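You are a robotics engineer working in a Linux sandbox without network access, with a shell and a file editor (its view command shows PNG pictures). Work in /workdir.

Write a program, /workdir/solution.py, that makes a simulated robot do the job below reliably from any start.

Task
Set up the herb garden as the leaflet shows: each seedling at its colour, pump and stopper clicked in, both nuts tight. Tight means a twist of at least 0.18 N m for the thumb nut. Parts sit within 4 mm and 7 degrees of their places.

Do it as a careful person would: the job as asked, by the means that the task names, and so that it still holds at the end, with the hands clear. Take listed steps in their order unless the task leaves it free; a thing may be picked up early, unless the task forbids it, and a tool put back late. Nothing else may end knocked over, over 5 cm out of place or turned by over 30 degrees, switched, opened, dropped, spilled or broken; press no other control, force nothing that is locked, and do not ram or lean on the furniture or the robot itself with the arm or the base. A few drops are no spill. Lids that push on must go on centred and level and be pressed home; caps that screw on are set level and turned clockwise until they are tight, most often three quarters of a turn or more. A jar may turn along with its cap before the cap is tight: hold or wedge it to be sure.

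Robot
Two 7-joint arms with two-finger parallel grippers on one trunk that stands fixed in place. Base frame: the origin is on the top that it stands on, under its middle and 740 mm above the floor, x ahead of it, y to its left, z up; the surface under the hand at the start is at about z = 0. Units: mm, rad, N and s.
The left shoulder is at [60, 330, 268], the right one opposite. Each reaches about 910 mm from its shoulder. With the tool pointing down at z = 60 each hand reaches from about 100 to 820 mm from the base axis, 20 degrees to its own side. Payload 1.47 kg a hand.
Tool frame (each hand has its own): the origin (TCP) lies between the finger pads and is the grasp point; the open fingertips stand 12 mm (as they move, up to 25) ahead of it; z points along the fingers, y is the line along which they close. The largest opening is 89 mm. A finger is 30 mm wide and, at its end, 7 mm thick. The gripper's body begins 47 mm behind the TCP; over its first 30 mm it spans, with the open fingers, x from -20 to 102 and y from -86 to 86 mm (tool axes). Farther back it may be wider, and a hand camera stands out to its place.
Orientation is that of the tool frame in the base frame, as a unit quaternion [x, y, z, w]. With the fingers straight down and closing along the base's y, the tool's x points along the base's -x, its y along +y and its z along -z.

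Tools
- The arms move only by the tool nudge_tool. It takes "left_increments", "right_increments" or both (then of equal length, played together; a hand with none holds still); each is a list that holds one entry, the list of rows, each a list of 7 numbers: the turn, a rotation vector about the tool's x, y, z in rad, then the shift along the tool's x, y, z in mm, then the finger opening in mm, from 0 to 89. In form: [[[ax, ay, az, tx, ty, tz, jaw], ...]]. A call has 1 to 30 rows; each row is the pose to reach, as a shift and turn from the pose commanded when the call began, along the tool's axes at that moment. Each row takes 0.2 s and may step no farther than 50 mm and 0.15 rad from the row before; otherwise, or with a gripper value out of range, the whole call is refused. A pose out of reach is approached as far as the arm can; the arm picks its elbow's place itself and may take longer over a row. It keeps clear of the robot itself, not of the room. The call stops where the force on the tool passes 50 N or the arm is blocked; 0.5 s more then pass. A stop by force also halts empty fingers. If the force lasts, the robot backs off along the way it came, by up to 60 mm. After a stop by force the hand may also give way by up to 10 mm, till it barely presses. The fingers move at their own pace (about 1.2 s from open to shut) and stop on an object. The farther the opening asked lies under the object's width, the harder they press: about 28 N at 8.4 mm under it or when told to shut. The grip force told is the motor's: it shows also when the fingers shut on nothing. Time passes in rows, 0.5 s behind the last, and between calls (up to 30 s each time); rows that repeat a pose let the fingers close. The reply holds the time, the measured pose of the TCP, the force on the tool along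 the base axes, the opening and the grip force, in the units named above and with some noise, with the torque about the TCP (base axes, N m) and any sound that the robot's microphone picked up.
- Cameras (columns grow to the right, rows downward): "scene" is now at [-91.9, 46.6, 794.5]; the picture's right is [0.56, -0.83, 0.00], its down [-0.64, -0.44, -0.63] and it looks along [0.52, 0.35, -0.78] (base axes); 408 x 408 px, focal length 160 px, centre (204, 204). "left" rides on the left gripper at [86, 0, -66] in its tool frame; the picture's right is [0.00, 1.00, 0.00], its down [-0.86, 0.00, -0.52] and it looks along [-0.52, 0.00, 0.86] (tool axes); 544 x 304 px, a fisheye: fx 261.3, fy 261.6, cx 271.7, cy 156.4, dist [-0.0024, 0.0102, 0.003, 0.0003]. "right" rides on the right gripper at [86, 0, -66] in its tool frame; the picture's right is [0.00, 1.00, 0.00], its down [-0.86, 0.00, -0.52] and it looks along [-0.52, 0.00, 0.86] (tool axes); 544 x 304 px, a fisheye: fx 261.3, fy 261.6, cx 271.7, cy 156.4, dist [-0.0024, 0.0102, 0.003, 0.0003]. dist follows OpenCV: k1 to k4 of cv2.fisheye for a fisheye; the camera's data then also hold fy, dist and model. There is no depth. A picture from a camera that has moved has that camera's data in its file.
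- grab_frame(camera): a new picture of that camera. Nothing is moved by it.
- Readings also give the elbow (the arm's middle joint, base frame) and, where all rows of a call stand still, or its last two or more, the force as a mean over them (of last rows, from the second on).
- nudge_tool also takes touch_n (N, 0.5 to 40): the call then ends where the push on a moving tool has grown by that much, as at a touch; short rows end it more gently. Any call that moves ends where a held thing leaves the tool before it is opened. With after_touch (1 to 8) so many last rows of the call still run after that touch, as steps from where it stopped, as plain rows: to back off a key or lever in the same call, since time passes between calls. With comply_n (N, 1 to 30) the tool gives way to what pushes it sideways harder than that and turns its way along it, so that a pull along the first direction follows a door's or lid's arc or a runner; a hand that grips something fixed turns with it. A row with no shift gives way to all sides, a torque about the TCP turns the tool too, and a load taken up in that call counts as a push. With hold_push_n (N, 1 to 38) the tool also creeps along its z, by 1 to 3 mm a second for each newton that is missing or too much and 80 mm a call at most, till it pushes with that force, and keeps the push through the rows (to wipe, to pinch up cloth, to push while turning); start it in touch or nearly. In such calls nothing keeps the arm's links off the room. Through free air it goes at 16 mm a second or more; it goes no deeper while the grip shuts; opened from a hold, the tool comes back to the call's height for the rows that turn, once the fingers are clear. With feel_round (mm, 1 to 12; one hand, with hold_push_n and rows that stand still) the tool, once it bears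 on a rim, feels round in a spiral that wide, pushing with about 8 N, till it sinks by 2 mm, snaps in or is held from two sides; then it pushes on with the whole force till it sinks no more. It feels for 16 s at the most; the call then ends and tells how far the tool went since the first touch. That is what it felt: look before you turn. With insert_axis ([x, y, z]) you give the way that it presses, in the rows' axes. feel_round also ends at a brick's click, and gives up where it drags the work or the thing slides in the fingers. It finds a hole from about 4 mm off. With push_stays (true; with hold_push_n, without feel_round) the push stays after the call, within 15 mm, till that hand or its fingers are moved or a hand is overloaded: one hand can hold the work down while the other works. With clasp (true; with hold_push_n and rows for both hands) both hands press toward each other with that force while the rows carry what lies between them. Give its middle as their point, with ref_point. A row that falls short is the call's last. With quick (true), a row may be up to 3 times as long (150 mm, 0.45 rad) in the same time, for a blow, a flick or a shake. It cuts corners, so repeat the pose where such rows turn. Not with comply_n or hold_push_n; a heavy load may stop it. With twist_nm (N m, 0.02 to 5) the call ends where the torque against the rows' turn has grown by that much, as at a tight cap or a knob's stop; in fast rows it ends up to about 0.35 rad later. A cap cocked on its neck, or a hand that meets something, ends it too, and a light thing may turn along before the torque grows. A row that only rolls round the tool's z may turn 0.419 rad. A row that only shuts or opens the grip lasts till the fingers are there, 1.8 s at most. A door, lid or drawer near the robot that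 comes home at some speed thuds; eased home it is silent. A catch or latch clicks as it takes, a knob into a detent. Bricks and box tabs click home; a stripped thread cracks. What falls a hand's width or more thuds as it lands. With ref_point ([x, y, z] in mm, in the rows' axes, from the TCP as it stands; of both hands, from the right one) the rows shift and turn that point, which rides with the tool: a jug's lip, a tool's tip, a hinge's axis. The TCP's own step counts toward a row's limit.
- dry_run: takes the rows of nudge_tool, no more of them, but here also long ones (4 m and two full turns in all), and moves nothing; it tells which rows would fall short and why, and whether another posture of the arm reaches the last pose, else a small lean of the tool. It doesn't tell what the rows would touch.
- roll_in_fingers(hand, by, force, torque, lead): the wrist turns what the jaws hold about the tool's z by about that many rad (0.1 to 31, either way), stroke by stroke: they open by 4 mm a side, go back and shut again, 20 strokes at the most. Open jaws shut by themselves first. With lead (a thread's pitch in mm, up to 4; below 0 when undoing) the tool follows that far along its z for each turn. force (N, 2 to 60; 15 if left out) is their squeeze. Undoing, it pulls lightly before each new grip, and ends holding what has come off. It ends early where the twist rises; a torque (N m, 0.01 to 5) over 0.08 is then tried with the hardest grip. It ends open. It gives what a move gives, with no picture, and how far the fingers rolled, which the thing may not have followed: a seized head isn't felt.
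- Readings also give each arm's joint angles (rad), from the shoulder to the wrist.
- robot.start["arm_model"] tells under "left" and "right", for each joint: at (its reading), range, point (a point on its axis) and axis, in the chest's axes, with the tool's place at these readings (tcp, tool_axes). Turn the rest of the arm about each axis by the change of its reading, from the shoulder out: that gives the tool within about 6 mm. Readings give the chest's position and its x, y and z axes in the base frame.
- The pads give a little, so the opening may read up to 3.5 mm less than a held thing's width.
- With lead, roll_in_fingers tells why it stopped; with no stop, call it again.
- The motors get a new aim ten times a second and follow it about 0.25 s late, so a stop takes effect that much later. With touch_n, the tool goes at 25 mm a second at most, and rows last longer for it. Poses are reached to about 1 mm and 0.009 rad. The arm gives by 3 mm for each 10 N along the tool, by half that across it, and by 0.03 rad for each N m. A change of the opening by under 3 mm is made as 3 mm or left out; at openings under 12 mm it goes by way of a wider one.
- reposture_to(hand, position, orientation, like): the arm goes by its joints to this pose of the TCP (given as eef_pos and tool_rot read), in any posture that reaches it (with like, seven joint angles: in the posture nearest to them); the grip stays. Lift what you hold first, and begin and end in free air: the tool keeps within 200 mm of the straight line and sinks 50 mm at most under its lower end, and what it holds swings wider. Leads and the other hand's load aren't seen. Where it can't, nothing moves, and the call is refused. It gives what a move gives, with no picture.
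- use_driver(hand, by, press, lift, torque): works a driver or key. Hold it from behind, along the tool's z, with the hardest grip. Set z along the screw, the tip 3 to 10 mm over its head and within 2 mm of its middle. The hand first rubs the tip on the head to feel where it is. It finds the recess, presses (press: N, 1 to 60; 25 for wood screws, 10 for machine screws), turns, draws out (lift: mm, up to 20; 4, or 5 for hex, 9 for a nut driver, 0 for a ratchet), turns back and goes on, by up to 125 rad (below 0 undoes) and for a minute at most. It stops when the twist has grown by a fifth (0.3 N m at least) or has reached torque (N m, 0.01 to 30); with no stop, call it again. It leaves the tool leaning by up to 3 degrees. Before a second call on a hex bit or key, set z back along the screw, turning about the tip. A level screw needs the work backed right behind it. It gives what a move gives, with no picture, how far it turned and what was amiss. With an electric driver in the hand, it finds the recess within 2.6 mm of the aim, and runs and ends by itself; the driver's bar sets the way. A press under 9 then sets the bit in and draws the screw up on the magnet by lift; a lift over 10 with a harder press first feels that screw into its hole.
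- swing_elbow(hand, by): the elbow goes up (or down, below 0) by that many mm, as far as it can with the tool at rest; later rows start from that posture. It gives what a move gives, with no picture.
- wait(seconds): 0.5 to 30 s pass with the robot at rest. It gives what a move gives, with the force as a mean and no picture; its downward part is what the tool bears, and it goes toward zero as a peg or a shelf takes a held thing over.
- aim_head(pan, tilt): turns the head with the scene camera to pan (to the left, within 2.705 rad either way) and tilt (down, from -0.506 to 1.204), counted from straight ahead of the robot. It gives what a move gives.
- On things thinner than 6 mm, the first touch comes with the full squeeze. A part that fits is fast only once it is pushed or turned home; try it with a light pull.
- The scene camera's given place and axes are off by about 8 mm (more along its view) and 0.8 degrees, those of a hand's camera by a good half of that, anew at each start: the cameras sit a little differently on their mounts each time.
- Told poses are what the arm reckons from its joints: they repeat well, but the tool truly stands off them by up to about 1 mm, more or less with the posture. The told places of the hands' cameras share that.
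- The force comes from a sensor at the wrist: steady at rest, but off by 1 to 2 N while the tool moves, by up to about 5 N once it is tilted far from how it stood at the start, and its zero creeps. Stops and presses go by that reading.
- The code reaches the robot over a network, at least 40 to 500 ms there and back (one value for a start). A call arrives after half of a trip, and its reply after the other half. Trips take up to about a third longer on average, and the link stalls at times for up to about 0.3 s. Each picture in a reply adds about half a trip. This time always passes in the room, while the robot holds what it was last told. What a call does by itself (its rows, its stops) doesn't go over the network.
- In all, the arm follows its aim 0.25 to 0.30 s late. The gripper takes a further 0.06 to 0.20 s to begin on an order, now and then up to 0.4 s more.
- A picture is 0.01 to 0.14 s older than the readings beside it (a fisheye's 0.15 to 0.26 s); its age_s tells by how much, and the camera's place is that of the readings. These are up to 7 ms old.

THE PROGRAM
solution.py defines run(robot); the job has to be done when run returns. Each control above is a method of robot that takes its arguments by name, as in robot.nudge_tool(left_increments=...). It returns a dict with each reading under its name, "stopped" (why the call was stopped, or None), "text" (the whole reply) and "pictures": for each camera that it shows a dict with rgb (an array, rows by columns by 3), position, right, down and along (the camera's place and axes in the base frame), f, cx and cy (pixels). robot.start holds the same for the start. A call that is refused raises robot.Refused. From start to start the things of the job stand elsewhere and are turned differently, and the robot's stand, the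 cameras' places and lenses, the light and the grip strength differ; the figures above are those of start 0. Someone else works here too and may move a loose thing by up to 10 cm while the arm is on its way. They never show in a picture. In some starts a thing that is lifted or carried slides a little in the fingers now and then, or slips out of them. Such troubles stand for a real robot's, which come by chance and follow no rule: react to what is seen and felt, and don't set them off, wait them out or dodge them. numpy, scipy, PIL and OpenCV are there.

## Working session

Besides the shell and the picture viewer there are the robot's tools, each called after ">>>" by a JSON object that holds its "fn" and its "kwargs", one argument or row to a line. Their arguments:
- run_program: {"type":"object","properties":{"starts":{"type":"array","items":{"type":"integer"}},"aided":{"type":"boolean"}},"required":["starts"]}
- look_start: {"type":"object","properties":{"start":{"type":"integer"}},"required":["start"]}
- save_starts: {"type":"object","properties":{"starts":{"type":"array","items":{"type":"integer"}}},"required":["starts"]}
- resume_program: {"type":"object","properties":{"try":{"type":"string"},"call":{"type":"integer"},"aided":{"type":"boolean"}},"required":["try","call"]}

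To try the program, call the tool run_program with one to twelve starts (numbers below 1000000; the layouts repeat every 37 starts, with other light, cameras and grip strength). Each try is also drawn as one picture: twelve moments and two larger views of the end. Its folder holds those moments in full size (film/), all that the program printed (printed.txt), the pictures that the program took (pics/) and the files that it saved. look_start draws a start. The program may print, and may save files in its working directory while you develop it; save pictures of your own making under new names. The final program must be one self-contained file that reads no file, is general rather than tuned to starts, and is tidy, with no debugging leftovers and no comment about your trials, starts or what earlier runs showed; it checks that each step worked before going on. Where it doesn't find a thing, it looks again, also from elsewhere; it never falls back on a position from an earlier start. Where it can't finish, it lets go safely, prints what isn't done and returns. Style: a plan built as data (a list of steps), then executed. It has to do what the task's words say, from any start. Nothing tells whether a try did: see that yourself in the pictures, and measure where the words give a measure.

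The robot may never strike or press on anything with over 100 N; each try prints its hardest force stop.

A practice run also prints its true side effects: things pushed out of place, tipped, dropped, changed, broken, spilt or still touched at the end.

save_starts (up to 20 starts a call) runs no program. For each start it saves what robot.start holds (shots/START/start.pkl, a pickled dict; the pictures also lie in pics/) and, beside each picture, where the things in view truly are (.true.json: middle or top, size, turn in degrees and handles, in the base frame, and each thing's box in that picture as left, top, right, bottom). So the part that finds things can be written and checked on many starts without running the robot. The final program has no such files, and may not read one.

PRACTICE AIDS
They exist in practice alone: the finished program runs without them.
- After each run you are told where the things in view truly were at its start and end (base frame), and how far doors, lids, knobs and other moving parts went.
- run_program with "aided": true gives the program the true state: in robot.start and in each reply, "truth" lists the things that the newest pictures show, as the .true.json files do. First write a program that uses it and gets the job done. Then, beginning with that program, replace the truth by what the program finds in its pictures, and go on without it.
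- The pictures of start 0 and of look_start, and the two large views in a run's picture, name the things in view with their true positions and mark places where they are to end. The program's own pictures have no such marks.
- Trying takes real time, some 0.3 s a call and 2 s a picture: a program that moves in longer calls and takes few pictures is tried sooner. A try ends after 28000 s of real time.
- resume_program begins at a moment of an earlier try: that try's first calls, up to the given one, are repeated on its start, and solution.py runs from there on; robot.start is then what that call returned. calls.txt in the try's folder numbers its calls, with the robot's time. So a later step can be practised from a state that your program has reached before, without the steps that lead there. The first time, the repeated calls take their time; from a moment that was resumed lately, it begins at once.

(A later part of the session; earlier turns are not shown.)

```bash
cd /workdir; ls; wc -l src/*.py; ls tools dev; ls -d runs/* 2>/dev/null | tail -5
```

```text
dev
old_caches
pics
runs
shots
solution.py
src
start0
surveys
tools
   187 src/a_geometry.py
   265 src/b_models.py
   280 src/c_vision.py
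   223 src/d_finding.py
   114 src/e_arms.py
   279 src/f_rig.py
   238 src/g_bench.py
   144 src/h_grasps.py
   185 src/i_job.py
   258 src/j_steps.py
  2173 total
dev:
arm3.py
base0.py
chaos.py
drops.py
exp1.py
exp2.py
exp3.py
exp4.py
exp5.py
exp6.py
exp7.py
exp8.py
kin0.py
notes.py
quick.py
record.py
views006.pkl

tools:
ba.py
build.py
dev.py
ev.py
ev2.py
ev2.sh
evdrop.py
evload.py
fake.py
geo.py
lay.py
mkloads.py
mont.py
n.sh
slips.py
sub.py
t.py
runs/027_start20
runs/027_start21
runs/027_start22
runs/027_start23
runs/027_start24
```

```bash
cd /workdir; cat src/a_geometry.py src/b_models.py
```

```text
"""Assembles the indoor herb garden in the order of its leaflet.

The hand cameras find every part by matching a model of it to their pictures.
Each part is picked up, checked in the fingers, set in its place and checked again.
Lengths are in mm, angles in rad and forces in N; a pose is a 4 x 4 matrix.
"""
import contextlib
import copy
import functools
import itertools
from dataclasses import dataclass, replace
from typing import Callable

import cv2
import numpy as np
from scipy import ndimage
from scipy.spatial.transform import Rotation

DEG = np.pi / 180
UP = np.array([0.0, 0.0, 1.0])


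# ---------------------------------------------------------------- geometry

def pose_of(point=(0, 0, 0), rotation=None):
    pose = np.eye(4)
    pose[:3, 3] = point
    if rotation is not None:
        pose[:3, :3] = rotation
    return pose


def shift(x=0.0, y=0.0, z=0.0):
    return pose_of((x, y, z))


def spin(x=0.0, y=0.0, z=0.0):
    return pose_of(rotation=Rotation.from_rotvec([x, y, z]).as_matrix())


def standing(point, yaw=0.0):
    return pose_of(point) @ spin(z=yaw)


def inverse(pose):
    return pose_of(-pose[:3, :3].T @ pose[:3, 3], pose[:3, :3].T)


def carry(pose, points):
    return np.asarray(points, float) @ pose[:3, :3].T + pose[:3, 3]


def raised(pose, height):
    return shift(z=height) @ pose


def origin(pose):
    return pose[:3, 3].copy()


def heading(pose):
    return np.arctan2(pose[1, 0], pose[0, 0])


def lean(pose):
    return np.arccos(np.clip(pose[2, 2], -1, 1))


def turn_between(a, b):
    """The rotation vector from pose a to pose b, in a's axes."""
    return Rotation.from_matrix(a[:3, :3].T @ b[:3, :3]).as_rotvec()


def displaced(pose, step):
    """The pose after a shift step[:3] and a turn step[3:] in its own axes."""
    return pose @ pose_of(step[:3], Rotation.from_rotvec(step[3:6]).as_matrix())


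def norm(vectors):
    return np.linalg.norm(vectors, axis=-1)


def unit(vectors):
    return vectors / np.maximum(norm(vectors), 1e-9)[..., None]


def wrap(angle):
    return (angle + np.pi) % (2 * np.pi) - np.pi


def tool_down(point, yaw, pitch=0.0):
    """A tool pose whose camera faces along yaw; pitch swings the fingers the same way."""
    return standing(point, yaw) @ spin(y=np.pi - pitch)


class Piece:
    """A convex prism or cone: the unit from which models, obstacles and the gripper are made.

    tone names its colour; a hollow piece is an opening in the solid piece listed before it.
    A crisp piece's outline shows even against its own tone, and a band has its tone only on its sides.
    """

    def __init__(self, outline, low, high, tone=None, taper=1.0, hollow=False, drawn=True, crisp=False, band=False, pose=None):
        outline = np.asarray(outline, float)
        middle, count = outline.mean(0), len(outline)
        bottom = np.c_[middle + (outline - middle) * taper, np.full(count, low)]
        top = np.c_[outline, np.full(count, high)]
        if pose is not None:
            bottom, top = carry(pose, bottom), carry(pose, top)
        after = np.roll(np.arange(count), -1)
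        axis = UP if pose is None else pose[:3, 2]
        self.normals = np.vstack([unit(np.cross(top[after] - top, top - bottom)), -axis, axis])
        self.offsets = np.sum(self.normals * np.vstack([top, bottom[0], top[0]]), 1)
        sides = np.arange(count)
        self.starts = np.vstack([top, bottom[after], bottom[after]])
        self.ends = np.vstack([top[after], bottom, top[after]])
        self.faces = np.vstack([np.c_[np.full(count, count + 1), sides],
                                np.c_[np.full(count, count), sides], np.c_[sides, after]])
        self.corners = np.vstack([bottom, top])
        self.tone, self.count = tone, count
        self.hollow, self.drawn, self.crisp, self.band = hollow, drawn and tone is not None, crisp, band

    def placed(self, pose):
        moved = copy.copy(self)
        moved.normals = self.normals @ pose[:3, :3].T
        moved.offsets = self.offsets + moved.normals @ pose[:3, 3]
        moved.starts, moved.ends, moved.corners = (carry(pose, p) for p in (self.starts, self.ends, self.corners))
        return moved

    def distance(self, points):
        """A lower bound on the distance of points from the piece, negative inside."""
        return (points @ self.normals.T - self.offsets).max(-1)

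    def crossing(self, eye, rays):
        """Where the lines eye + t * ray enter and leave the piece."""
        room = self.offsets - self.normals @ eye
        speed = rays @ self.normals.T
        time = room / np.where(np.abs(speed) < 1e-9, 1e-9, speed)
        return np.where(speed < -1e-9, time, -np.inf).max(-1), np.where(speed >= -1e-9, time, np.inf).min(-1)

    def outline(self, eye, spacing):
        """Points on the silhouette seen from eye, and the silhouette's direction at each."""
        facing = self.normals @ eye > self.offsets
        if self.hollow:
            facing[:self.count] = ~facing[:self.count]
        first, second = facing[self.faces[:, 0]], facing[self.faces[:, 1]]
        chosen = first != second
        if self.hollow:
            chosen[2 * self.count:] = False
        starts, runs = self.starts[chosen], (self.ends - self.starts)[chosen]
        sense = np.where(first[chosen] != self.hollow, 1.0, -1.0)
        lengths = norm(runs)
        reach = np.cumsum(lengths)
        if not len(reach):
            return np.zeros((0, 3)), np.zeros((0, 3))
        along = np.arange(spacing / 2, reach[-1], spacing)
        index = np.searchsorted(reach, along)
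        share = 1 - (reach[index] - along) / lengths[index]
        return starts[index] + runs[index] * share[:, None], unit(runs[index]) * sense[index, None]


def block(xs, ys, zs, tone=None, corner=0.0, **options):
    (x0, x1), (y0, y1) = sorted(xs), sorted(ys)
    outline = []
    for k, (x, y) in enumerate([(x1 - corner, y1 - corner), (x0 + corner, y1 - corner),
                                (x0 + corner, y0 + corner), (x1 - corner, y0 + corner)]):
        for angle in (k + np.linspace(0, 1, 4 if corner else 1)) * np.pi / 2:
            outline.append((x + corner * np.cos(angle), y + corner * np.sin(angle)))
    return Piece(outline, *sorted(zs), tone, **options)


def cone(radius, zs, tone=None, foot=None, at=(0, 0), **options):
    count = 32 if radius > 8 and tone else 16
    angles = np.arange(count) * 2 * np.pi / count
    outline = np.c_[np.cos(angles), np.sin(angles)] * radius * (1 + 3 / count ** 2) + at
    return Piece(outline, *zs, tone, taper=(foot or radius) / radius, **options)


def around(size):
    return -size / 2, size / 2


def line_of(start, end, step, turn_step):
    """Evenly spaced poses on the straight way from start to end, without start."""
    run, turn = origin(end) - origin(start), turn_between(start, end)
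    count = int(max(1, np.ceil(norm(run) / step), np.ceil(norm(turn) / turn_step)))
    return [shift(*run * k / count) @ start @ spin(*turn * k / count) for k in range(1, count + 1)]
# ---------------------------------------------------------------- the kit

SHADES = {
    "wood": [(124, 98, 73), (80, 62, 45), (165, 135, 105)],
    "white": [(195, 196, 192), (140, 140, 138)],
    "grey": [(72, 75, 79), (100, 101, 105)],
    "black": [(32, 30, 28), (16, 15, 14)],
    "green": [(63, 115, 68), (46, 62, 32), (75, 98, 56), (117, 149, 121)],
    "yellow": [(160, 134, 45), (104, 80, 24), (105, 80, 42)],
    "blue": [(47, 53, 75), (62, 66, 83), (125, 140, 187)],
    "purple": [(62, 40, 60), (153, 128, 185)],
    "red": [(145, 52, 43), (85, 35, 28)],
    "soil": [(34, 23, 14)],
}
TONES = {"shade": (120, 114, 107), "steel": (120, 120, 124), "mirror": (90, 76, 60),
         **{tone: shades[0] for tone, shades in SHADES.items()}}
LOOKS = {"white": ("white", "grey"), "shade": ("white", "grey"), "steel": ("white", "grey", "blue"),
         "mirror": ("grey",), "grey": ("grey", "black", "blue"), "black": ("black", "grey"), "soil": ("soil", "black", "grey")}
WOOD = np.array(TONES["wood"], float)

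HERBS = {"basil": "green", "thyme": "yellow", "mint": "blue", "sage": "purple"}
HOLES = {"basil": (-98.0, 2.0), "thyme": (-40.0, 2.0), "mint": (18.0, 2.0), "sage": (76.0, 2.0)}
RING_X, TANK_FLOOR, LEDGE, TANK_RIM = 120.0, 4.0, 60.0, 70.0
SOCKET_X, SOCKET_FLOOR, SOCKET_TOP = 164.0, 6.0, 60.0
DECK_LONG, DECK_WIDE = 290.0, 106.0
DECK_THICK, FIN_Y, FIN_THICK, FIN_TOP, STOPPER_X = 6.0, 41.6, 11.8, 24.0, 122.0
FLANGE, BASKET_RIM, BASKET_TOP, BASKET_FLOOR = 9.0, 40.0, 51.0, 3.0
POST_WIDE, POST_SHOULDER, POST_TOP = 16.0, 190.0, 218.0
LAMP_THICK, STUD_TOP, NUT_TOP, NUT_SEAT = 16.0, 12.0, 19.0, 14.0
ENDS = (-1, 1)


def white_block(xs, ys, height, corner=0.0):
    """A white block of which only the top's outline is reliable, as its sides lie in shade."""
    return [block(xs, ys, (height - 0.5, height), "white", corner),
            block(xs, ys, (0, height - 0.5), "shade", corner, drawn=False)]


def tank_model():
    inside = around(294), around(108.4)
    pieces = []
    for piece in white_block(around(299.5), around(114.7), TANK_RIM, 7.5):
        pieces += [piece, block(*inside, (TANK_FLOOR, TANK_RIM), corner=5, hollow=True)]
    pieces += [block(*inside, (0, TANK_FLOOR + 0.1), "white", drawn=False),
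               cone(21, (TANK_FLOOR, 12.2), "green", at=(RING_X, 0)),
               cone(17.85, (TANK_FLOOR, 12.2), "green", at=(RING_X, 0), hollow=True)]
    for end in ENDS:
        pieces += white_block((end * 150, end * 178), around(28), SOCKET_TOP)
    return pieces


def deck_model():
    plate = (0, DECK_THICK)
    pieces = [block(around(DECK_LONG), around(DECK_WIDE), plate, "grey"), cone(9.5, plate, "grey", at=(STOPPER_X, 0), hollow=True)]
    pieces += [cone(20, plate, "grey", at=hole, hollow=True) for hole in HOLES.values()]
    pieces += [block(around(139), np.add(FIN_Y, around(FIN_THICK)), (DECK_THICK, FIN_TOP), "grey")]
    return pieces + [block(np.add(HOLES[herb][0], around(46.3)), (-47.25, -29), (DECK_THICK, DECK_THICK + 0.2), tone)
                     for herb, tone in HERBS.items()]


def lamp_model():
    top = (LAMP_THICK, LAMP_THICK + 0.1)
    return [*white_block(around(360), around(46), LAMP_THICK), block(around(259), around(22.75), top, "green"),
            *(cone(4, top, "black", at=(end * SOCKET_X, 0)) for end in ENDS)]


def seedling_model(tone):
    return [cone(16.9, (39.5, 64), tone, foot=15.8, band=True), cone(15.5, (0, 39.5), "soil", foot=11),
            cone(5, (68, 80), "green", drawn=False)]


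def post_model():
    """Its sides mirror the table, so only its ends are gone by."""
    square, rim = (around(POST_WIDE), around(POST_WIDE)), POST_SHOULDER - 0.5
    return [block(*square, (rim, POST_SHOULDER), "steel"), cone(3, (POST_SHOULDER, POST_TOP), "steel"),
            block(*square, (172, rim), "mirror"), block(*square, (8, 172), "mirror", drawn=False), block(*square, (0, 8), "mirror")]


def lying_post_model():
    """The side that lies uppermost mirrors the light."""
    face, side = POST_WIDE / 2 - 0.5, (around(POST_WIDE), (0, POST_SHOULDER))
    return [block((face, POST_WIDE / 2), *side, "steel"), cone(3, (POST_SHOULDER, POST_TOP), "mirror"),
            block((-POST_WIDE / 2, face), *side, "mirror", drawn=False)]


def stopper_model(tab):
    return [cone(13, (10, 12.2), "red"), tab, cone(9.6, (0, 10), "red", foot=7.3)]


def leaflet_model():
    slope = spin(y=-np.pi / 3)
    return [block((0, 297), around(420), (-1, 0), "white", pose=slope),
            *(block((x, x + 30), around(420), (-2, -1), "white", pose=slope, drawn=False) for x in (0, 130, 267))]


def tank_hull():
    walls = [block(around(300), (end * 54.2, end * 57.5), (0, TANK_RIM)) for end in ENDS]
    walls += [block((end * 147, end * 150), around(115), (0, TANK_RIM)) for end in ENDS]
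    return walls + [block((end * 150, end * 178), around(28), (0, SOCKET_TOP)) for end in ENDS]


@dataclass(eq=False)
class Kind:
    """What a sort of part looks like, the room that it takes and how it is held.

    sides counts the turns about z that look alike; 0 stands for round. It is looked for on a support, with
    some play in height and lean. The fingers close along its y on a width about y = across, with their tips
    at one of the heights holds and slides along x; to keep clear of a neighbour they may lean sideways by one
    of the rolls. A part that has tipped over by tilt degrees is a kind of its own, held at z = waist.
    """
    model: list
    hull: list
    count: int = 1
    sides: int = 0
    support: float = 0.0
    play: tuple = (0.0, 0.0)
    width: float = 0.0
    across: float = 0.0
    holds: tuple = ()
    slides: tuple = (0,)
    rolls: tuple = (0,)
    squeeze: float = 10.0
    tilt: float = 0.0
    waist: float = 0.0

    def __post_init__(self):
        self.corners = np.vstack([piece.corners for piece in self.hull])
        self.height = self.corners[:, 2].max()
        self.turns = np.array([spin(z=2 * np.pi * k / (self.sides or 24)) for k in range(self.sides or 24)])
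        tipped = spin(y=-self.tilt * DEG) @ shift(z=-self.height / 2)
        self.rest = raised(tipped, -carry(tipped, self.corners)[:, 2].min())
        resting = carry(self.rest, self.corners)
        self.reach, self.top = norm(resting[:, :2]).max(), resting[:, 2].max()
        self.facets = 1 if self.tilt % 180 else self.sides

    def headings(self, step):
        """Turns about the vertical that give all its different looks."""
        return np.arange(0, 2 * np.pi / self.facets, step) if self.facets else np.zeros(1)


KINDS = {
    "lamp": Kind(lamp_model(), [block(around(360), around(46), (0, LAMP_THICK))],
                 sides=2, support=12, play=(10, 0.15), width=46, holds=(2.5, 6, 9), slides=(0, -25, 25), rolls=(0, -0.12, 0.12)),
    "deck": Kind(deck_model(), [block(around(DECK_LONG), around(DECK_WIDE), (0, DECK_THICK)),
                                block(around(140), np.add(FIN_Y, around(FIN_THICK)), (0, FIN_TOP))],
                 sides=1, support=12, play=(10, 0.1), width=FIN_THICK, across=FIN_Y, holds=(14,),
                 slides=(0, -15, 15, -30, 30, -42, 42, -54, 54)),
    "tank": Kind(tank_model(), tank_hull(), sides=1),
    "carton": Kind([*(block(around(126), around(388), (z, z + 1), tone, drawn=False) for z, tone in ((0, "white"), (152, "green"))),
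                    block(around(126), around(388), (0, 153), "green")], [block(around(140), around(410), (0, 160))], sides=2),
    "leaflet": Kind(leaflet_model(), [Piece([(-5, 0), (200, 0), (157, 266), (145, 266)], *around(434), pose=spin(x=np.pi / 2))],
                    sides=1),
    "stopper": Kind(stopper_model(block(around(22), around(7.7), (12.2, 24.8), "red")),
                    [cone(13, (0, 12)), block(around(21), around(8), (12, 26))], sides=2, width=8, holds=(13.5,)),
    **{herb: Kind(seedling_model(tone), [cone(17, (0, 64.5), foot=13), cone(15, (64.5, 86))],
                  support=2, play=(1, 0), width=32.5, holds=(51.5,), squeeze=3) for herb, tone in reversed(HERBS.items())},
    "basket": Kind([cone(23.6, (BASKET_RIM, BASKET_TOP), "black"), cone(19.5, (0, BASKET_RIM), "black", foot=14)],
                   [cone(23.6, (BASKET_RIM, BASKET_TOP)), cone(20, (0, BASKET_RIM), foot=14)],
                   count=4, width=47.2, holds=(41.5,), squeeze=4),
    "pump": Kind([cone(16.4, (0, 34.5), "black"), cone(4.75, (34.5, 45.3), "green")], [cone(16.6, (0, 35)), cone(5, (35, 46))],
                 width=33.6, holds=(18, 6)),
    "nut": Kind([cone(12.2, (NUT_TOP - 0.1, NUT_TOP), "green", crisp=True), cone(12.1, (1.5, NUT_TOP - 0.1), "green", foot=12.6)],
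                [cone(14, (0, NUT_TOP))], count=2, width=27.5, holds=(4,)),
    "post": Kind(post_model(),
                 [block(around(POST_WIDE), around(POST_WIDE), (0, POST_SHOULDER)), cone(3, (POST_SHOULDER, POST_TOP))],
                 count=2, sides=4, support=6, width=POST_WIDE, holds=(158, 168)),
}


def toppled(name, tilt, waist, **changes):
    return replace(KINDS[name], tilt=tilt, waist=waist, support=0, play=(0, 0), holds=(2, 7), slides=(0, -5, -10), **changes)


LYING_TABS = {60: cone(8, (12.2, 24.8), "red", drawn=False), 124.5: block(around(7.7), around(22.5), (12.2, 24.8), "red")}
TOPPLED = {
    "stopper": [toppled("stopper", tilt, 11, model=stopper_model(tab), hull=stopper_model(tab), width=26)
                for tilt, tab in LYING_TABS.items()],
    **{herb: [toppled(herb, 83, 48)] for herb in HERBS},
    "basket": [toppled("basket", 77, 44)],
    "pump": [toppled("pump", 90, 18)],
    "nut": [toppled("nut", 90, 11), toppled("nut", 180, 9)],
    "post": [toppled("post", 90, 125, model=lying_post_model(), hull=KINDS["post"].hull[:1])],
}
ATTITUDES = {name: [kind, *TOPPLED.get(name, [])] for name, kind in KINDS.items()}
STUD = [block((-16, 16), around(46), (-1, 0), "white", drawn=False), cone(4, (0, 0.1), "black"), cone(2.8, (0, STUD_TOP), "grey")]


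@dataclass(eq=False)
class Thing:
    """One part or fixture, and the base to which it has been fitted. One that is askew may lie at any height and lean."""
    name: str
    pose: np.ndarray = None
    base: "Thing" = None
    askew: bool = False

    @property
    def root(self):
        return self.base.root if self.base else self

    @property
    def kind(self):
        return min(ATTITUDES[self.name], key=lambda kind: abs(kind.tilt * DEG - lean(self.pose)))

    @property
    def middle(self):
        return carry(self.pose, (0, 0, self.kind.height / 2))


# ---------------------------------------------------------------- the gripper

CAMERA = pose_of((86, 0, -66)) @ spin(y=-0.5435) @ spin(z=np.pi / 2)


def finger_tips(opening):
    """How far the fingertips stand ahead of the TCP."""
    return 12 + 13 * np.sqrt(max(0.0, 1 - (opening / 89) ** 2))


def finger_pieces(opening):
    """The fingers as they hide things from the hand's own camera."""
    tip, inner = finger_tips(opening), opening / 2
    pieces = []
    for side in ENDS:
        pieces += [block((-16.5, 16.5), (side * (inner - 0.5), side * (inner + 8.5)), (tip - 22, tip + 1)),
                   block((-17, 17), (side * (inner - 0.5), side * (inner + 14)), (tip - 64, tip - 18)),
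                   block((-17, 17), (side * (inner - 2), side * (inner + 24)), (tip - 70, tip - 34))]
    return pieces


OPEN_FINGERS = [block(around(28.5), (side * 44.5, side * 51.3), zs, tone) for side in ENDS
                for zs, tone in (((-7, 11.3), "black"), ((-40, -7), None))]


def shell(xs, ys, zs, spacing):
    """Points on the surface of a box, as balls of no radius."""
    axes = [np.linspace(low, high, int(np.ceil(abs(high - low) / spacing)) + 1) for low, high in (xs, ys, zs)]
    grid = np.stack(np.meshgrid(*axes, [0.0], indexing="ij"), -1)[..., 0, :]
    outer = np.ones(grid.shape[:3], bool)
    outer[1:-1, 1:-1, 1:-1] = False
    return grid[outer]


def rod(start, end, radius, count):
    return np.c_[np.linspace(start, end, count), np.full(count, radius)]


@functools.cache
def gripper_balls(opening):
    """The gripper's shape as rows of x, y, z and radius in the tool frame."""
    tip, inner = finger_tips(opening), opening / 2
    knuckle = (0, 44 + 0.385 * opening, tip - 67 - 0.145 * opening)
    half = np.vstack([shell(around(30), (inner, inner + 7.3), (tip - 20, tip), 8),
                      shell(around(30), (inner + 4, inner + 13), (tip - 46, tip - 28), 15),
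                      rod((0, inner + 11, tip - 47), knuckle, 9, 5), rod(knuckle, (0, 45, -82), 9, 3)])
    return np.vstack([half, half * (1, -1, 1, 1),
                      shell((-23, 31), around(104), (-75, -47), 15), shell((-34, 36), around(100), (-150, -92), 20),
                      shell((-58, -33), around(32), (-119, -82), 16), shell((80, 111), around(28), (-96, -65), 15),
                      rod((38, 0, -120), (85, 0, -88), 9, 4), rod((0, 0, -170), (0, 0, -250), 46, 3)])


def part_balls(kind):
    """Points on the edges of a part's hull, for checking its way while it is carried."""
    points = [np.linspace(a, b, int(norm(b - a) / 25) + 2) for piece in kind.hull
              for a, b in zip(piece.starts, piece.ends) if piece.count == 4 or norm(b - a) > 9]
    return np.pad(np.vstack(points), ((0, 0), (0, 1)))
```

```bash
cd /workdir; cat src/e_arms.py src/f_rig.py
```

```text
# ---------------------------------------------------------------- arms and free room

def clearance(balls, solids, enough=40.0):
    """For each set of balls (sets x balls x 4): its least distance from the solids."""
    least = np.full(len(balls), enough)
    reach = balls[..., 3:] + enough
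    lows, highs = balls[..., :3] - reach, balls[..., :3] + reach
    low, high = lows.min((0, 1)), highs.max((0, 1))
    for solid in solids:
        bottom, top = solid.corners.min(0), solid.corners.max(0)
        if np.all(bottom < high) and np.all(top > low):
            sets, members = np.nonzero(np.all((lows < top) & (highs > bottom), -1))
            near = balls[sets, members]
            np.minimum.at(least, sets, solid.distance(near[:, :3]) - near[:, 3])
    return least


def balls_at(poses, balls):
    points = balls[:, :3] @ poses[:, :3, :3].transpose(0, 2, 1) + poses[:, None, :3, 3]
    return np.concatenate([points, np.broadcast_to(balls[:, 3:], points.shape[:2] + (1,))], -1)


def ball_solids(balls):
    return [cone(radius, (z - radius, z + radius), at=(x, y)) for x, y, z, radius in balls]


class Arm:
    """The kinematics of one arm, from the robot's own description of it."""

    def __init__(self, start, side):
        model = start["arm_model"][side]
        chest = pose_of(start["chest position"], Rotation.from_matrix(np.transpose(start["chest axes"])).as_matrix())
        self.axes, self.points = unit(np.array(model["axis"]) @ chest[:3, :3].T), carry(chest, model["point"])
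        self.low, self.high = np.transpose(model["range"])
        upright = self.frames(-np.array([model["at"]]))[0]
        self.axes = np.einsum("jab,jb->ja", upright[:, :3, :3], self.axes)
        self.points = np.einsum("jab,jb->ja", upright[:, :3, :3], self.points) + upright[:, :3, 3]
        self.tool = upright[6] @ chest @ pose_of(model["tcp"], Rotation.from_matrix(np.transpose(model["tool_axes"])).as_matrix())
        self.base, self.sense = self.points[0] * (1, 1, 0), np.sign(self.axes[0, 2])
        self.keep_out = [cone(80, (0, 170), at=self.base[:2]), *self.column()[2:]]

    def frames(self, joints):
        """How each link has moved, for a list of postures."""
        frames, moved = [], np.eye(4)
        for axis, point, angles in zip(self.axes, self.points, joints.T):
            link = np.tile(np.eye(4), (len(joints), 1, 1))
            link[:, :3, :3] = Rotation.from_rotvec(angles[:, None] * axis).as_matrix()
            link[:, :3, 3] = point - link[:, :3, :3] @ point
            moved = moved @ link
            frames.append(moved)
        return np.stack(frames, 1)

    def poses(self, joints):
        return self.frames(joints)[:, 6] @ self.tool

    def pivots(self, frames):
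        return np.einsum("njab,jb->nja", frames[..., :3, :3], self.points) + frames[..., :3, 3]

    def balls(self, joints):
        """The shape of the upper arm and forearm in each posture."""
        pivots = self.pivots(self.frames(joints))
        shares = np.array([0.0, 0.25, 0.5, 0.75, 1.0])[:, None]
        centres = [pivots[:, None, a] * (1 - shares) + pivots[:, None, b] * shares for a, b in ((1, 3), (3, 5))]
        radii = np.broadcast_to(np.array([85.0, 85, 70, 70, 75, 75, 65, 58, 58, 65])[:, None], (len(joints), 10, 1))
        return np.concatenate([np.concatenate(centres, 1), radii], -1)

    def links(self, joints):
        """The same shape in one posture, as solids."""
        return ball_solids(self.balls(joints[None])[0])

    def bearing(self, points):
        return np.arctan2(points[..., 1] - self.base[1], points[..., 0] - self.base[0])

    def postures(self, poses, near=None, margin=0.12):
        """Joint angles for tool poses and whether they are within reach.

        The upper arm is left untwisted, or twisted as in the posture near.
        """
        poses, free = np.asarray(poses), [0, 1, 3, 4, 5, 6]
        joints = np.tile([0, 0, 0, 2.0, 0, 1.2, 0] if near is None else near, (len(poses), 1))
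        if near is None:
            bearing = self.bearing(poses[:, :3, 3] - 240 * poses[:, :3, 2])
            joints[:, 0] = self.sense * bearing
            joints[:, 6] = self.sense * (bearing - np.arctan2(poses[:, 1, 1], poses[:, 0, 1]) - np.pi / 2)
        missed = np.arange(len(poses))
        for _ in range(25):
            frames = self.frames(joints[missed])
            now, wanted = frames[:, 6] @ self.tool, poses[missed]
            turn = Rotation.from_matrix(wanted[:, :3, :3] @ now[:, :3, :3].transpose(0, 2, 1)).as_rotvec()
            miss = np.hstack([(wanted - now)[:, :3, 3] / 300, turn])
            axes = np.einsum("njab,jb->nja", frames[..., :3, :3], self.axes)
            slopes = np.concatenate([np.cross(axes, now[:, None, :3, 3] - self.pivots(frames)) / 300, axes], 2)[:, free]
            step = np.linalg.solve(slopes @ slopes.transpose(0, 2, 1) + 1e-4 * np.eye(6), slopes @ miss[..., None])[..., 0]
            joints[np.ix_(missed, free)] += step / np.maximum(1, 2 * np.abs(step).max(1))[:, None]
            missed = missed[norm(miss) > 1e-3]
            if not len(missed):
                break
        if near is None:
            joints[:, 6] = wrap(joints[:, 6])
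        reached = np.all((joints > self.low + margin) & (joints < self.high - margin), 1)
        reached[missed] = False
        return joints, reached

    def column(self, swivel=None):
        """The arm's foot and shoulder as solids; with its first joint's angle, the shoulder's bulge too."""
        solids = [cone(70, (0, 22), at=self.base[:2]), cone(58, (0, 170), at=self.base[:2]),
                  cone(74, (170, 345), at=self.base[:2])]
        if swivel is None:
            return solids
        return solids + [cone(82, (230, 440), at=carry(standing(self.base, self.sense * swivel), (-15, self.sense * 65, 0))[:2])]


HEAD_POLE = [cone(52, (0, 62)), block((-34, 40), around(56), (0, 900), pose=spin(y=-0.26))]
TABLE_TOP = block(around(6000), around(6000), (-100, -3))
# ---------------------------------------------------------------- the robot

CALL_LIMIT = 3000
ROW_STEP, ROW_TURN, SWING = 48.0, 0.14, 1.0
CLUTTER, PRESS_LIMIT = 70.0, 45.0
CRUISE_HEIGHTS = (0, 110, 160, 210, 260, 310, 360, 410, 460, 510, 560)


class Trouble(Exception):
    """Something did not go as planned; the step may be tried again."""


class NoWay(Trouble):
    """A hand cannot get to where it was sent."""


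class GiveUp(Exception):
    """Going on would be of no use."""


class Link:
    """The robot's controls and its latest readings."""

    def __init__(self, robot):
        self.robot, self.readings, self.calls, self.clicked = robot, dict(robot.start), 0, False

    def call(self, control, **arguments):
        self.calls += 1
        if self.calls > CALL_LIMIT:
            raise GiveUp("too many attempts were needed")
        try:
            reply = getattr(self.robot, control)(**arguments)
        except self.robot.Refused as refusal:
            raise NoWay(f"{control} was refused: {refusal}") from refusal
        self.readings.update(reply)
        self.clicked |= any(sound in reply.get("heard", "") for sound in ("snap", "click"))
        return reply


class Hand:
    """One arm with its gripper and camera."""

    def __init__(self, link, side):
        self.link, self.side, self.arm = link, side, Arm(link.readings, side)
        self.opening, self.mount = 89.0, np.zeros(6)
        self.gains = white_balance(link.readings["pictures"][side])
        self.load, self.load_pose, self.setbacks = None, None, []

    def reading(self, name):
        return np.array(self.link.readings[f"{self.side}_{name}"], float)

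    @property
    def pose(self):
        return pose_of(self.reading("eef_pos"), Rotation.from_quat(self.reading("tool_rot")).as_matrix())

    @property
    def joints(self):
        return self.reading("joint angles")

    @property
    def width(self):
        return float(self.reading("gripper_width"))

    @property
    def force(self):
        return self.reading("contact_force")

    def view(self, picture):
        self.gains = white_balance(picture, self.gains)
        if self.width > 88 and not self.mount.any():
            fit = find_mount(picture, self.pose, self.gains)
            self.mount[:3] = origin(fit.pose) * (fit.quality > 0.5)
        view = View(picture, self.pose, self.width, self.mount, self.gains)
        if self.load:
            view.screens.append((self.load.kind.model, self.pose @ self.load_pose))
        return view

    def look(self):
        return self.view(self.link.call("grab_frame", camera=self.side)["pictures"][self.side])

    def nudge(self, poses, **options):
        start = self.pose
        rows = [[*turn_between(start, pose), *carry(inverse(start), origin(pose)), self.opening] for pose in poses]
        return self.link.call("nudge_tool", **{f"{self.side}_increments": [np.round(rows, 5).tolist()]}, **options)

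    def follow(self, path, step=ROW_STEP, **options):
        """Moves along a list of poses and comes to rest. Tells whether a touch stopped it first."""
        done = 0
        while done < len(path):
            poses = [self.pose]
            while done < len(path) and len(poses) < 20:
                poses += line_of(poses[-1], path[done], step, ROW_TURN)
                done += 1
            reply = self.nudge(poses[1:] + [poses[-1]] * 2 * (done == len(path)), **options)
            if reply["stopped"]:
                if "as much as was asked" in reply["stopped"]:
                    return True
                raise Trouble(reply["stopped"])
            if f"{self.side} hand out of reach" in reply["text"] and norm(origin(self.pose) - origin(poses[-1])) > 3:
                raise NoWay(f"the {self.side} hand fell short of {origin(poses[-1]).round()}")
        return False

    def move(self, pose, step=ROW_STEP, **options):
        return self.follow(line_of(self.pose, pose, step, ROW_TURN), step, **options)

    def descend(self, pose):
        """Goes down to a pose, ready to stop at anything in the way."""
        if self.move(pose, step=5, touch_n=6) and self.pose[2, 3] > pose[2, 3] + 2:
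            self.setbacks += [pose, pose @ spin(z=np.pi)]
            raise Trouble(f"the {self.side} hand met something at {origin(self.pose).round()}")

    def settle(self, pose):
        """Makes good what the arm fell short of a pose."""
        for _ in range(2):
            if norm(origin(self.pose) - origin(pose)) > 0.4 or norm(turn_between(self.pose, pose)) > 0.004:
                self.move(pose, step=5, touch_n=6)

    def lower(self, pose, start):
        """Lowers the load, slowly from a height above a tool pose on, till it bears. Returns how far above the pose that is."""
        if self.pose[2, 3] < pose[2, 3] + start - 2 or not self.move(raised(pose, start), step=5, touch_n=5):
            self.settle(raised(pose, min(start, self.pose[2, 3] - pose[2, 3])))
            self.move(raised(pose, -6), step=1.5, touch_n=4)
        note("lowered", self, pose)
        return self.pose[2, 3] - pose[2, 3]

    def feel(self, force, radius):
        """Feels round for the opening under the load. Tells whether the load sank or is held from two sides."""
        down = (self.pose[:3, :3].T @ -UP).tolist()
        reply = self.nudge([self.pose] * 2, hold_push_n=force, feel_round=radius, insert_axis=down)
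        note("felt", self, self.pose, extra(reply))
        return bool(reply["stopped"])

    def press(self, floor):
        """Presses down harder and harder, till a click or the height floor, and takes the strain off again."""
        aim = origin(self.pose)
        for _ in range(16):
            if self.link.clicked or self.force[2] > PRESS_LIMIT or self.pose[2, 3] < floor:
                break
            step = np.r_[0.15 * self.force[:2], -np.clip((PRESS_LIMIT + 2 - self.force[2]) / 2, 1, 3.5)]
            stopped = self.nudge([shift(*step) @ self.pose] * 3)["stopped"]
            aim = origin(self.pose) if stopped else aim + step
            note("press", self, raised(self.pose, floor + 7 - self.pose[2, 3]), self.link.clicked)
        self.move(shift(*origin(self.pose) - aim) @ self.pose, step=4)
        note("eased", self)

    def screw(self, torque):
        """Turns what stands between the fingers clockwise till it resists with a torque. Returns how far, or None."""
        rolled = 0.0
        for _ in range(12):
            reply = self.link.call("roll_in_fingers", hand=self.side, by=15, force=20, torque=torque, lead=1.0)
            note("rolled", self, self.pose, extra(reply))
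            rolled += reply.get("fingers rolled", 0.0)
            if "rose to the torque" in (reply["stopped"] or ""):
                return rolled
            if rolled > 70:
                break
        return None

    def rise(self, height):
        """Goes straight up, slowly at first, as far as the arm reaches."""
        start = self.pose
        with contextlib.suppress(NoWay):
            self.follow([raised(start, part) for part in (2, 5, 9, 15, 25, 40, 60) if part < height] + [raised(start, height)], 25)

    @contextlib.contextmanager
    def dipping(self):
        """Whatever happens meanwhile, the hand comes back up to its present height."""
        height = self.pose[2, 3]
        try:
            yield
        finally:
            if self.pose[2, 3] < height - 2:
                self.rise(height - self.pose[2, 3])

    def grip(self, opening):
        self.opening = float(np.clip(opening, 0, 89))
        self.nudge([self.pose])

    def holds(self, kind):
        return self.reading("grip_force") > 5 and max(kind.width - 4, self.opening + 0.8, 3) < self.width < kind.width + 3

    def solids(self, joints):
        """The room that this arm takes in a posture."""
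        gripper = balls_at(self.arm.poses(joints[None]), rod((20, 0, -60), (0, 0, -200), 95, 3))[0]
        return self.arm.column(joints[0]) + self.arm.links(joints) + ball_solids(gripper)

    def load_balls(self):
        return balls_at(self.load_pose[None], part_balls(self.load.kind))[0] if self.load else None

    @staticmethod
    def shape(opening, load):
        return gripper_balls(round(opening)) if load is None else np.vstack([gripper_balls(round(opening)), load])

    def room(self, joints, things, body, opening, load=None):
        """For each posture, the distances that the arm keeps from the things and from the robot's body."""
        balls = balls_at(self.arm.poses(joints), self.shape(opening, load))
        links = self.arm.balls(joints)[:, 3:]
        return (np.minimum(clearance(balls, things), clearance(links, things) + 12),
                np.minimum(clearance(balls, body + self.arm.keep_out), clearance(links, body) + 12))

    def ladder(self, pose, near, things, body, opening, load):
        """Poses straight above a pose and their postures, as far up as the hand can go."""
        poses = np.array([raised(pose, height) for height in np.arange(0, max(580 - pose[2, 3], 1), 23.0)])
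        joints, reached = self.arm.postures(poses, near, margin=0.03)
        room = np.minimum(*self.room(joints, things, body, opening, load))
        fine = reached & (room > min(room[0], 3) - 1)
        count = 1 + np.argmin(np.append(fine[1:], False))
        return poses[:count], joints[:count]

    def route(self, goal, things, body, start=None):
        """The shortest clear way to a pose: poses straight up, postures across and poses straight down."""
        arm, opening = self.arm, self.width
        start = self.joints if start is None else start
        load = self.load_balls()
        rise, rise_joints = self.ladder(self.pose, start, things, body, opening, load)
        fall, fall_joints = self.ladder(goal, arm.postures([goal])[0][0], things, body, opening, load)
        ways = {}
        for height in CRUISE_HEIGHTS:
            up, down = (min(np.searchsorted(poses[:, 2, 3], height), len(poses) - 1) for poses in (rise, fall))
            first, last = rise_joints[up], fall_joints[down]
            for radius in (0, 400, 300, 220, 160):
                stations = [first, last]
                if radius:
                    middle, reached = arm.postures([tool_down(arm.base + (radius, 0, height), np.pi)])
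                    if not reached[0]:
                        continue
                    stations[1:1] = [np.r_[end[0] + end[2], middle[0, 1:6], end[6]] for end in (first, last)]
                joints = np.vstack([between(a, b, 0.06) for a, b in zip([first] + stations, stations)])
                run = np.cumsum(norm(np.diff(arm.poses(joints)[:, :3, 3], axis=0, prepend=[origin(rise[up])])))
                ways[run[-1] + 23 * (up + down) + (80 if radius else 0)] = up, down, stations, joints, run
        best, widest = None, -12.0
        for _, (up, down, stations, joints, run) in sorted(ways.items()):
            from_things, from_body = self.room(joints, things, body, opening, load)
            room = np.minimum(from_things, from_body + 4)
            wanted = np.minimum(22, np.minimum(max(room[0], 0) + run / 4, max(room[-1], 0) + (run[-1] - run) / 4))
            lowest = balls_at(arm.poses(joints), self.shape(opening, load))[..., 2].min()
            spare = min(np.min(room - wanted), (lowest - CLUTTER) / 10)
            if spare > widest:
                best, widest = (rise[up], stations, fall[down]), spare
            if spare >= -0.5:
                break
        if best is None:
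            raise NoWay(f"the {self.side} hand has no clear way to {origin(goal).round()}")
        return best

    def back_out(self, things, body):
        """Moves level to where there is more room, as from under the other arm's shoulder."""
        load = self.load_balls()
        top = self.ladder(self.pose, self.joints, things, body, self.width, load)[0][-1]
        ways = np.array([[shift(*carry(spin(z=k * np.pi / 6), (run, 0, 0))) @ top for run in range(0, 91, 15)] for k in range(12)])
        joints, reached = self.arm.postures(ways.reshape(-1, 4, 4), self.joints, margin=0.03)
        room = np.where(reached, np.minimum(*self.room(joints, things, body, self.width, load)), -99).reshape(12, -1)
        best = np.argmax(np.where(room.min(1) > min(room[0, 0], 5) - 1, room.sum(1), -np.inf))
        if room[best, -1] > room[0, 0] + 5:
            self.follow([top, ways[best, -1]], 25)

    def go(self, goal, things, body):
        try:
            top, stations, above = self.route(goal, things, body)
        except NoWay:
            self.back_out(things, body)
            top, stations, above = self.route(goal, things, body)
        if top[2, 3] > self.pose[2, 3] + 1:
            self.move(top)
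        for first, last in zip(stations, stations[1:]):
            weights = np.array([1, 1, 1, 1, 1, 1, 0.3])
            for posture in np.linspace(first, last, int(np.ceil(np.abs((last - first) * weights).max() / SWING)) + 1)[1:]:
                self.reposture(above if np.allclose(posture, stations[-1]) else self.arm.poses(posture[None])[0], posture)
        self.move(goal)

    def reposture(self, pose, posture):
        reply = self.link.call("reposture_to", hand=self.side, position=origin(pose).tolist(),
                               orientation=Rotation.from_matrix(pose[:3, :3]).as_quat().tolist(), like=posture.tolist())
        if reply["stopped"]:
            raise Trouble(reply["stopped"])


def between(first, last, step):
    return np.linspace(first, last, int(np.abs(last - first).max() / step) + 2)[1:]
```

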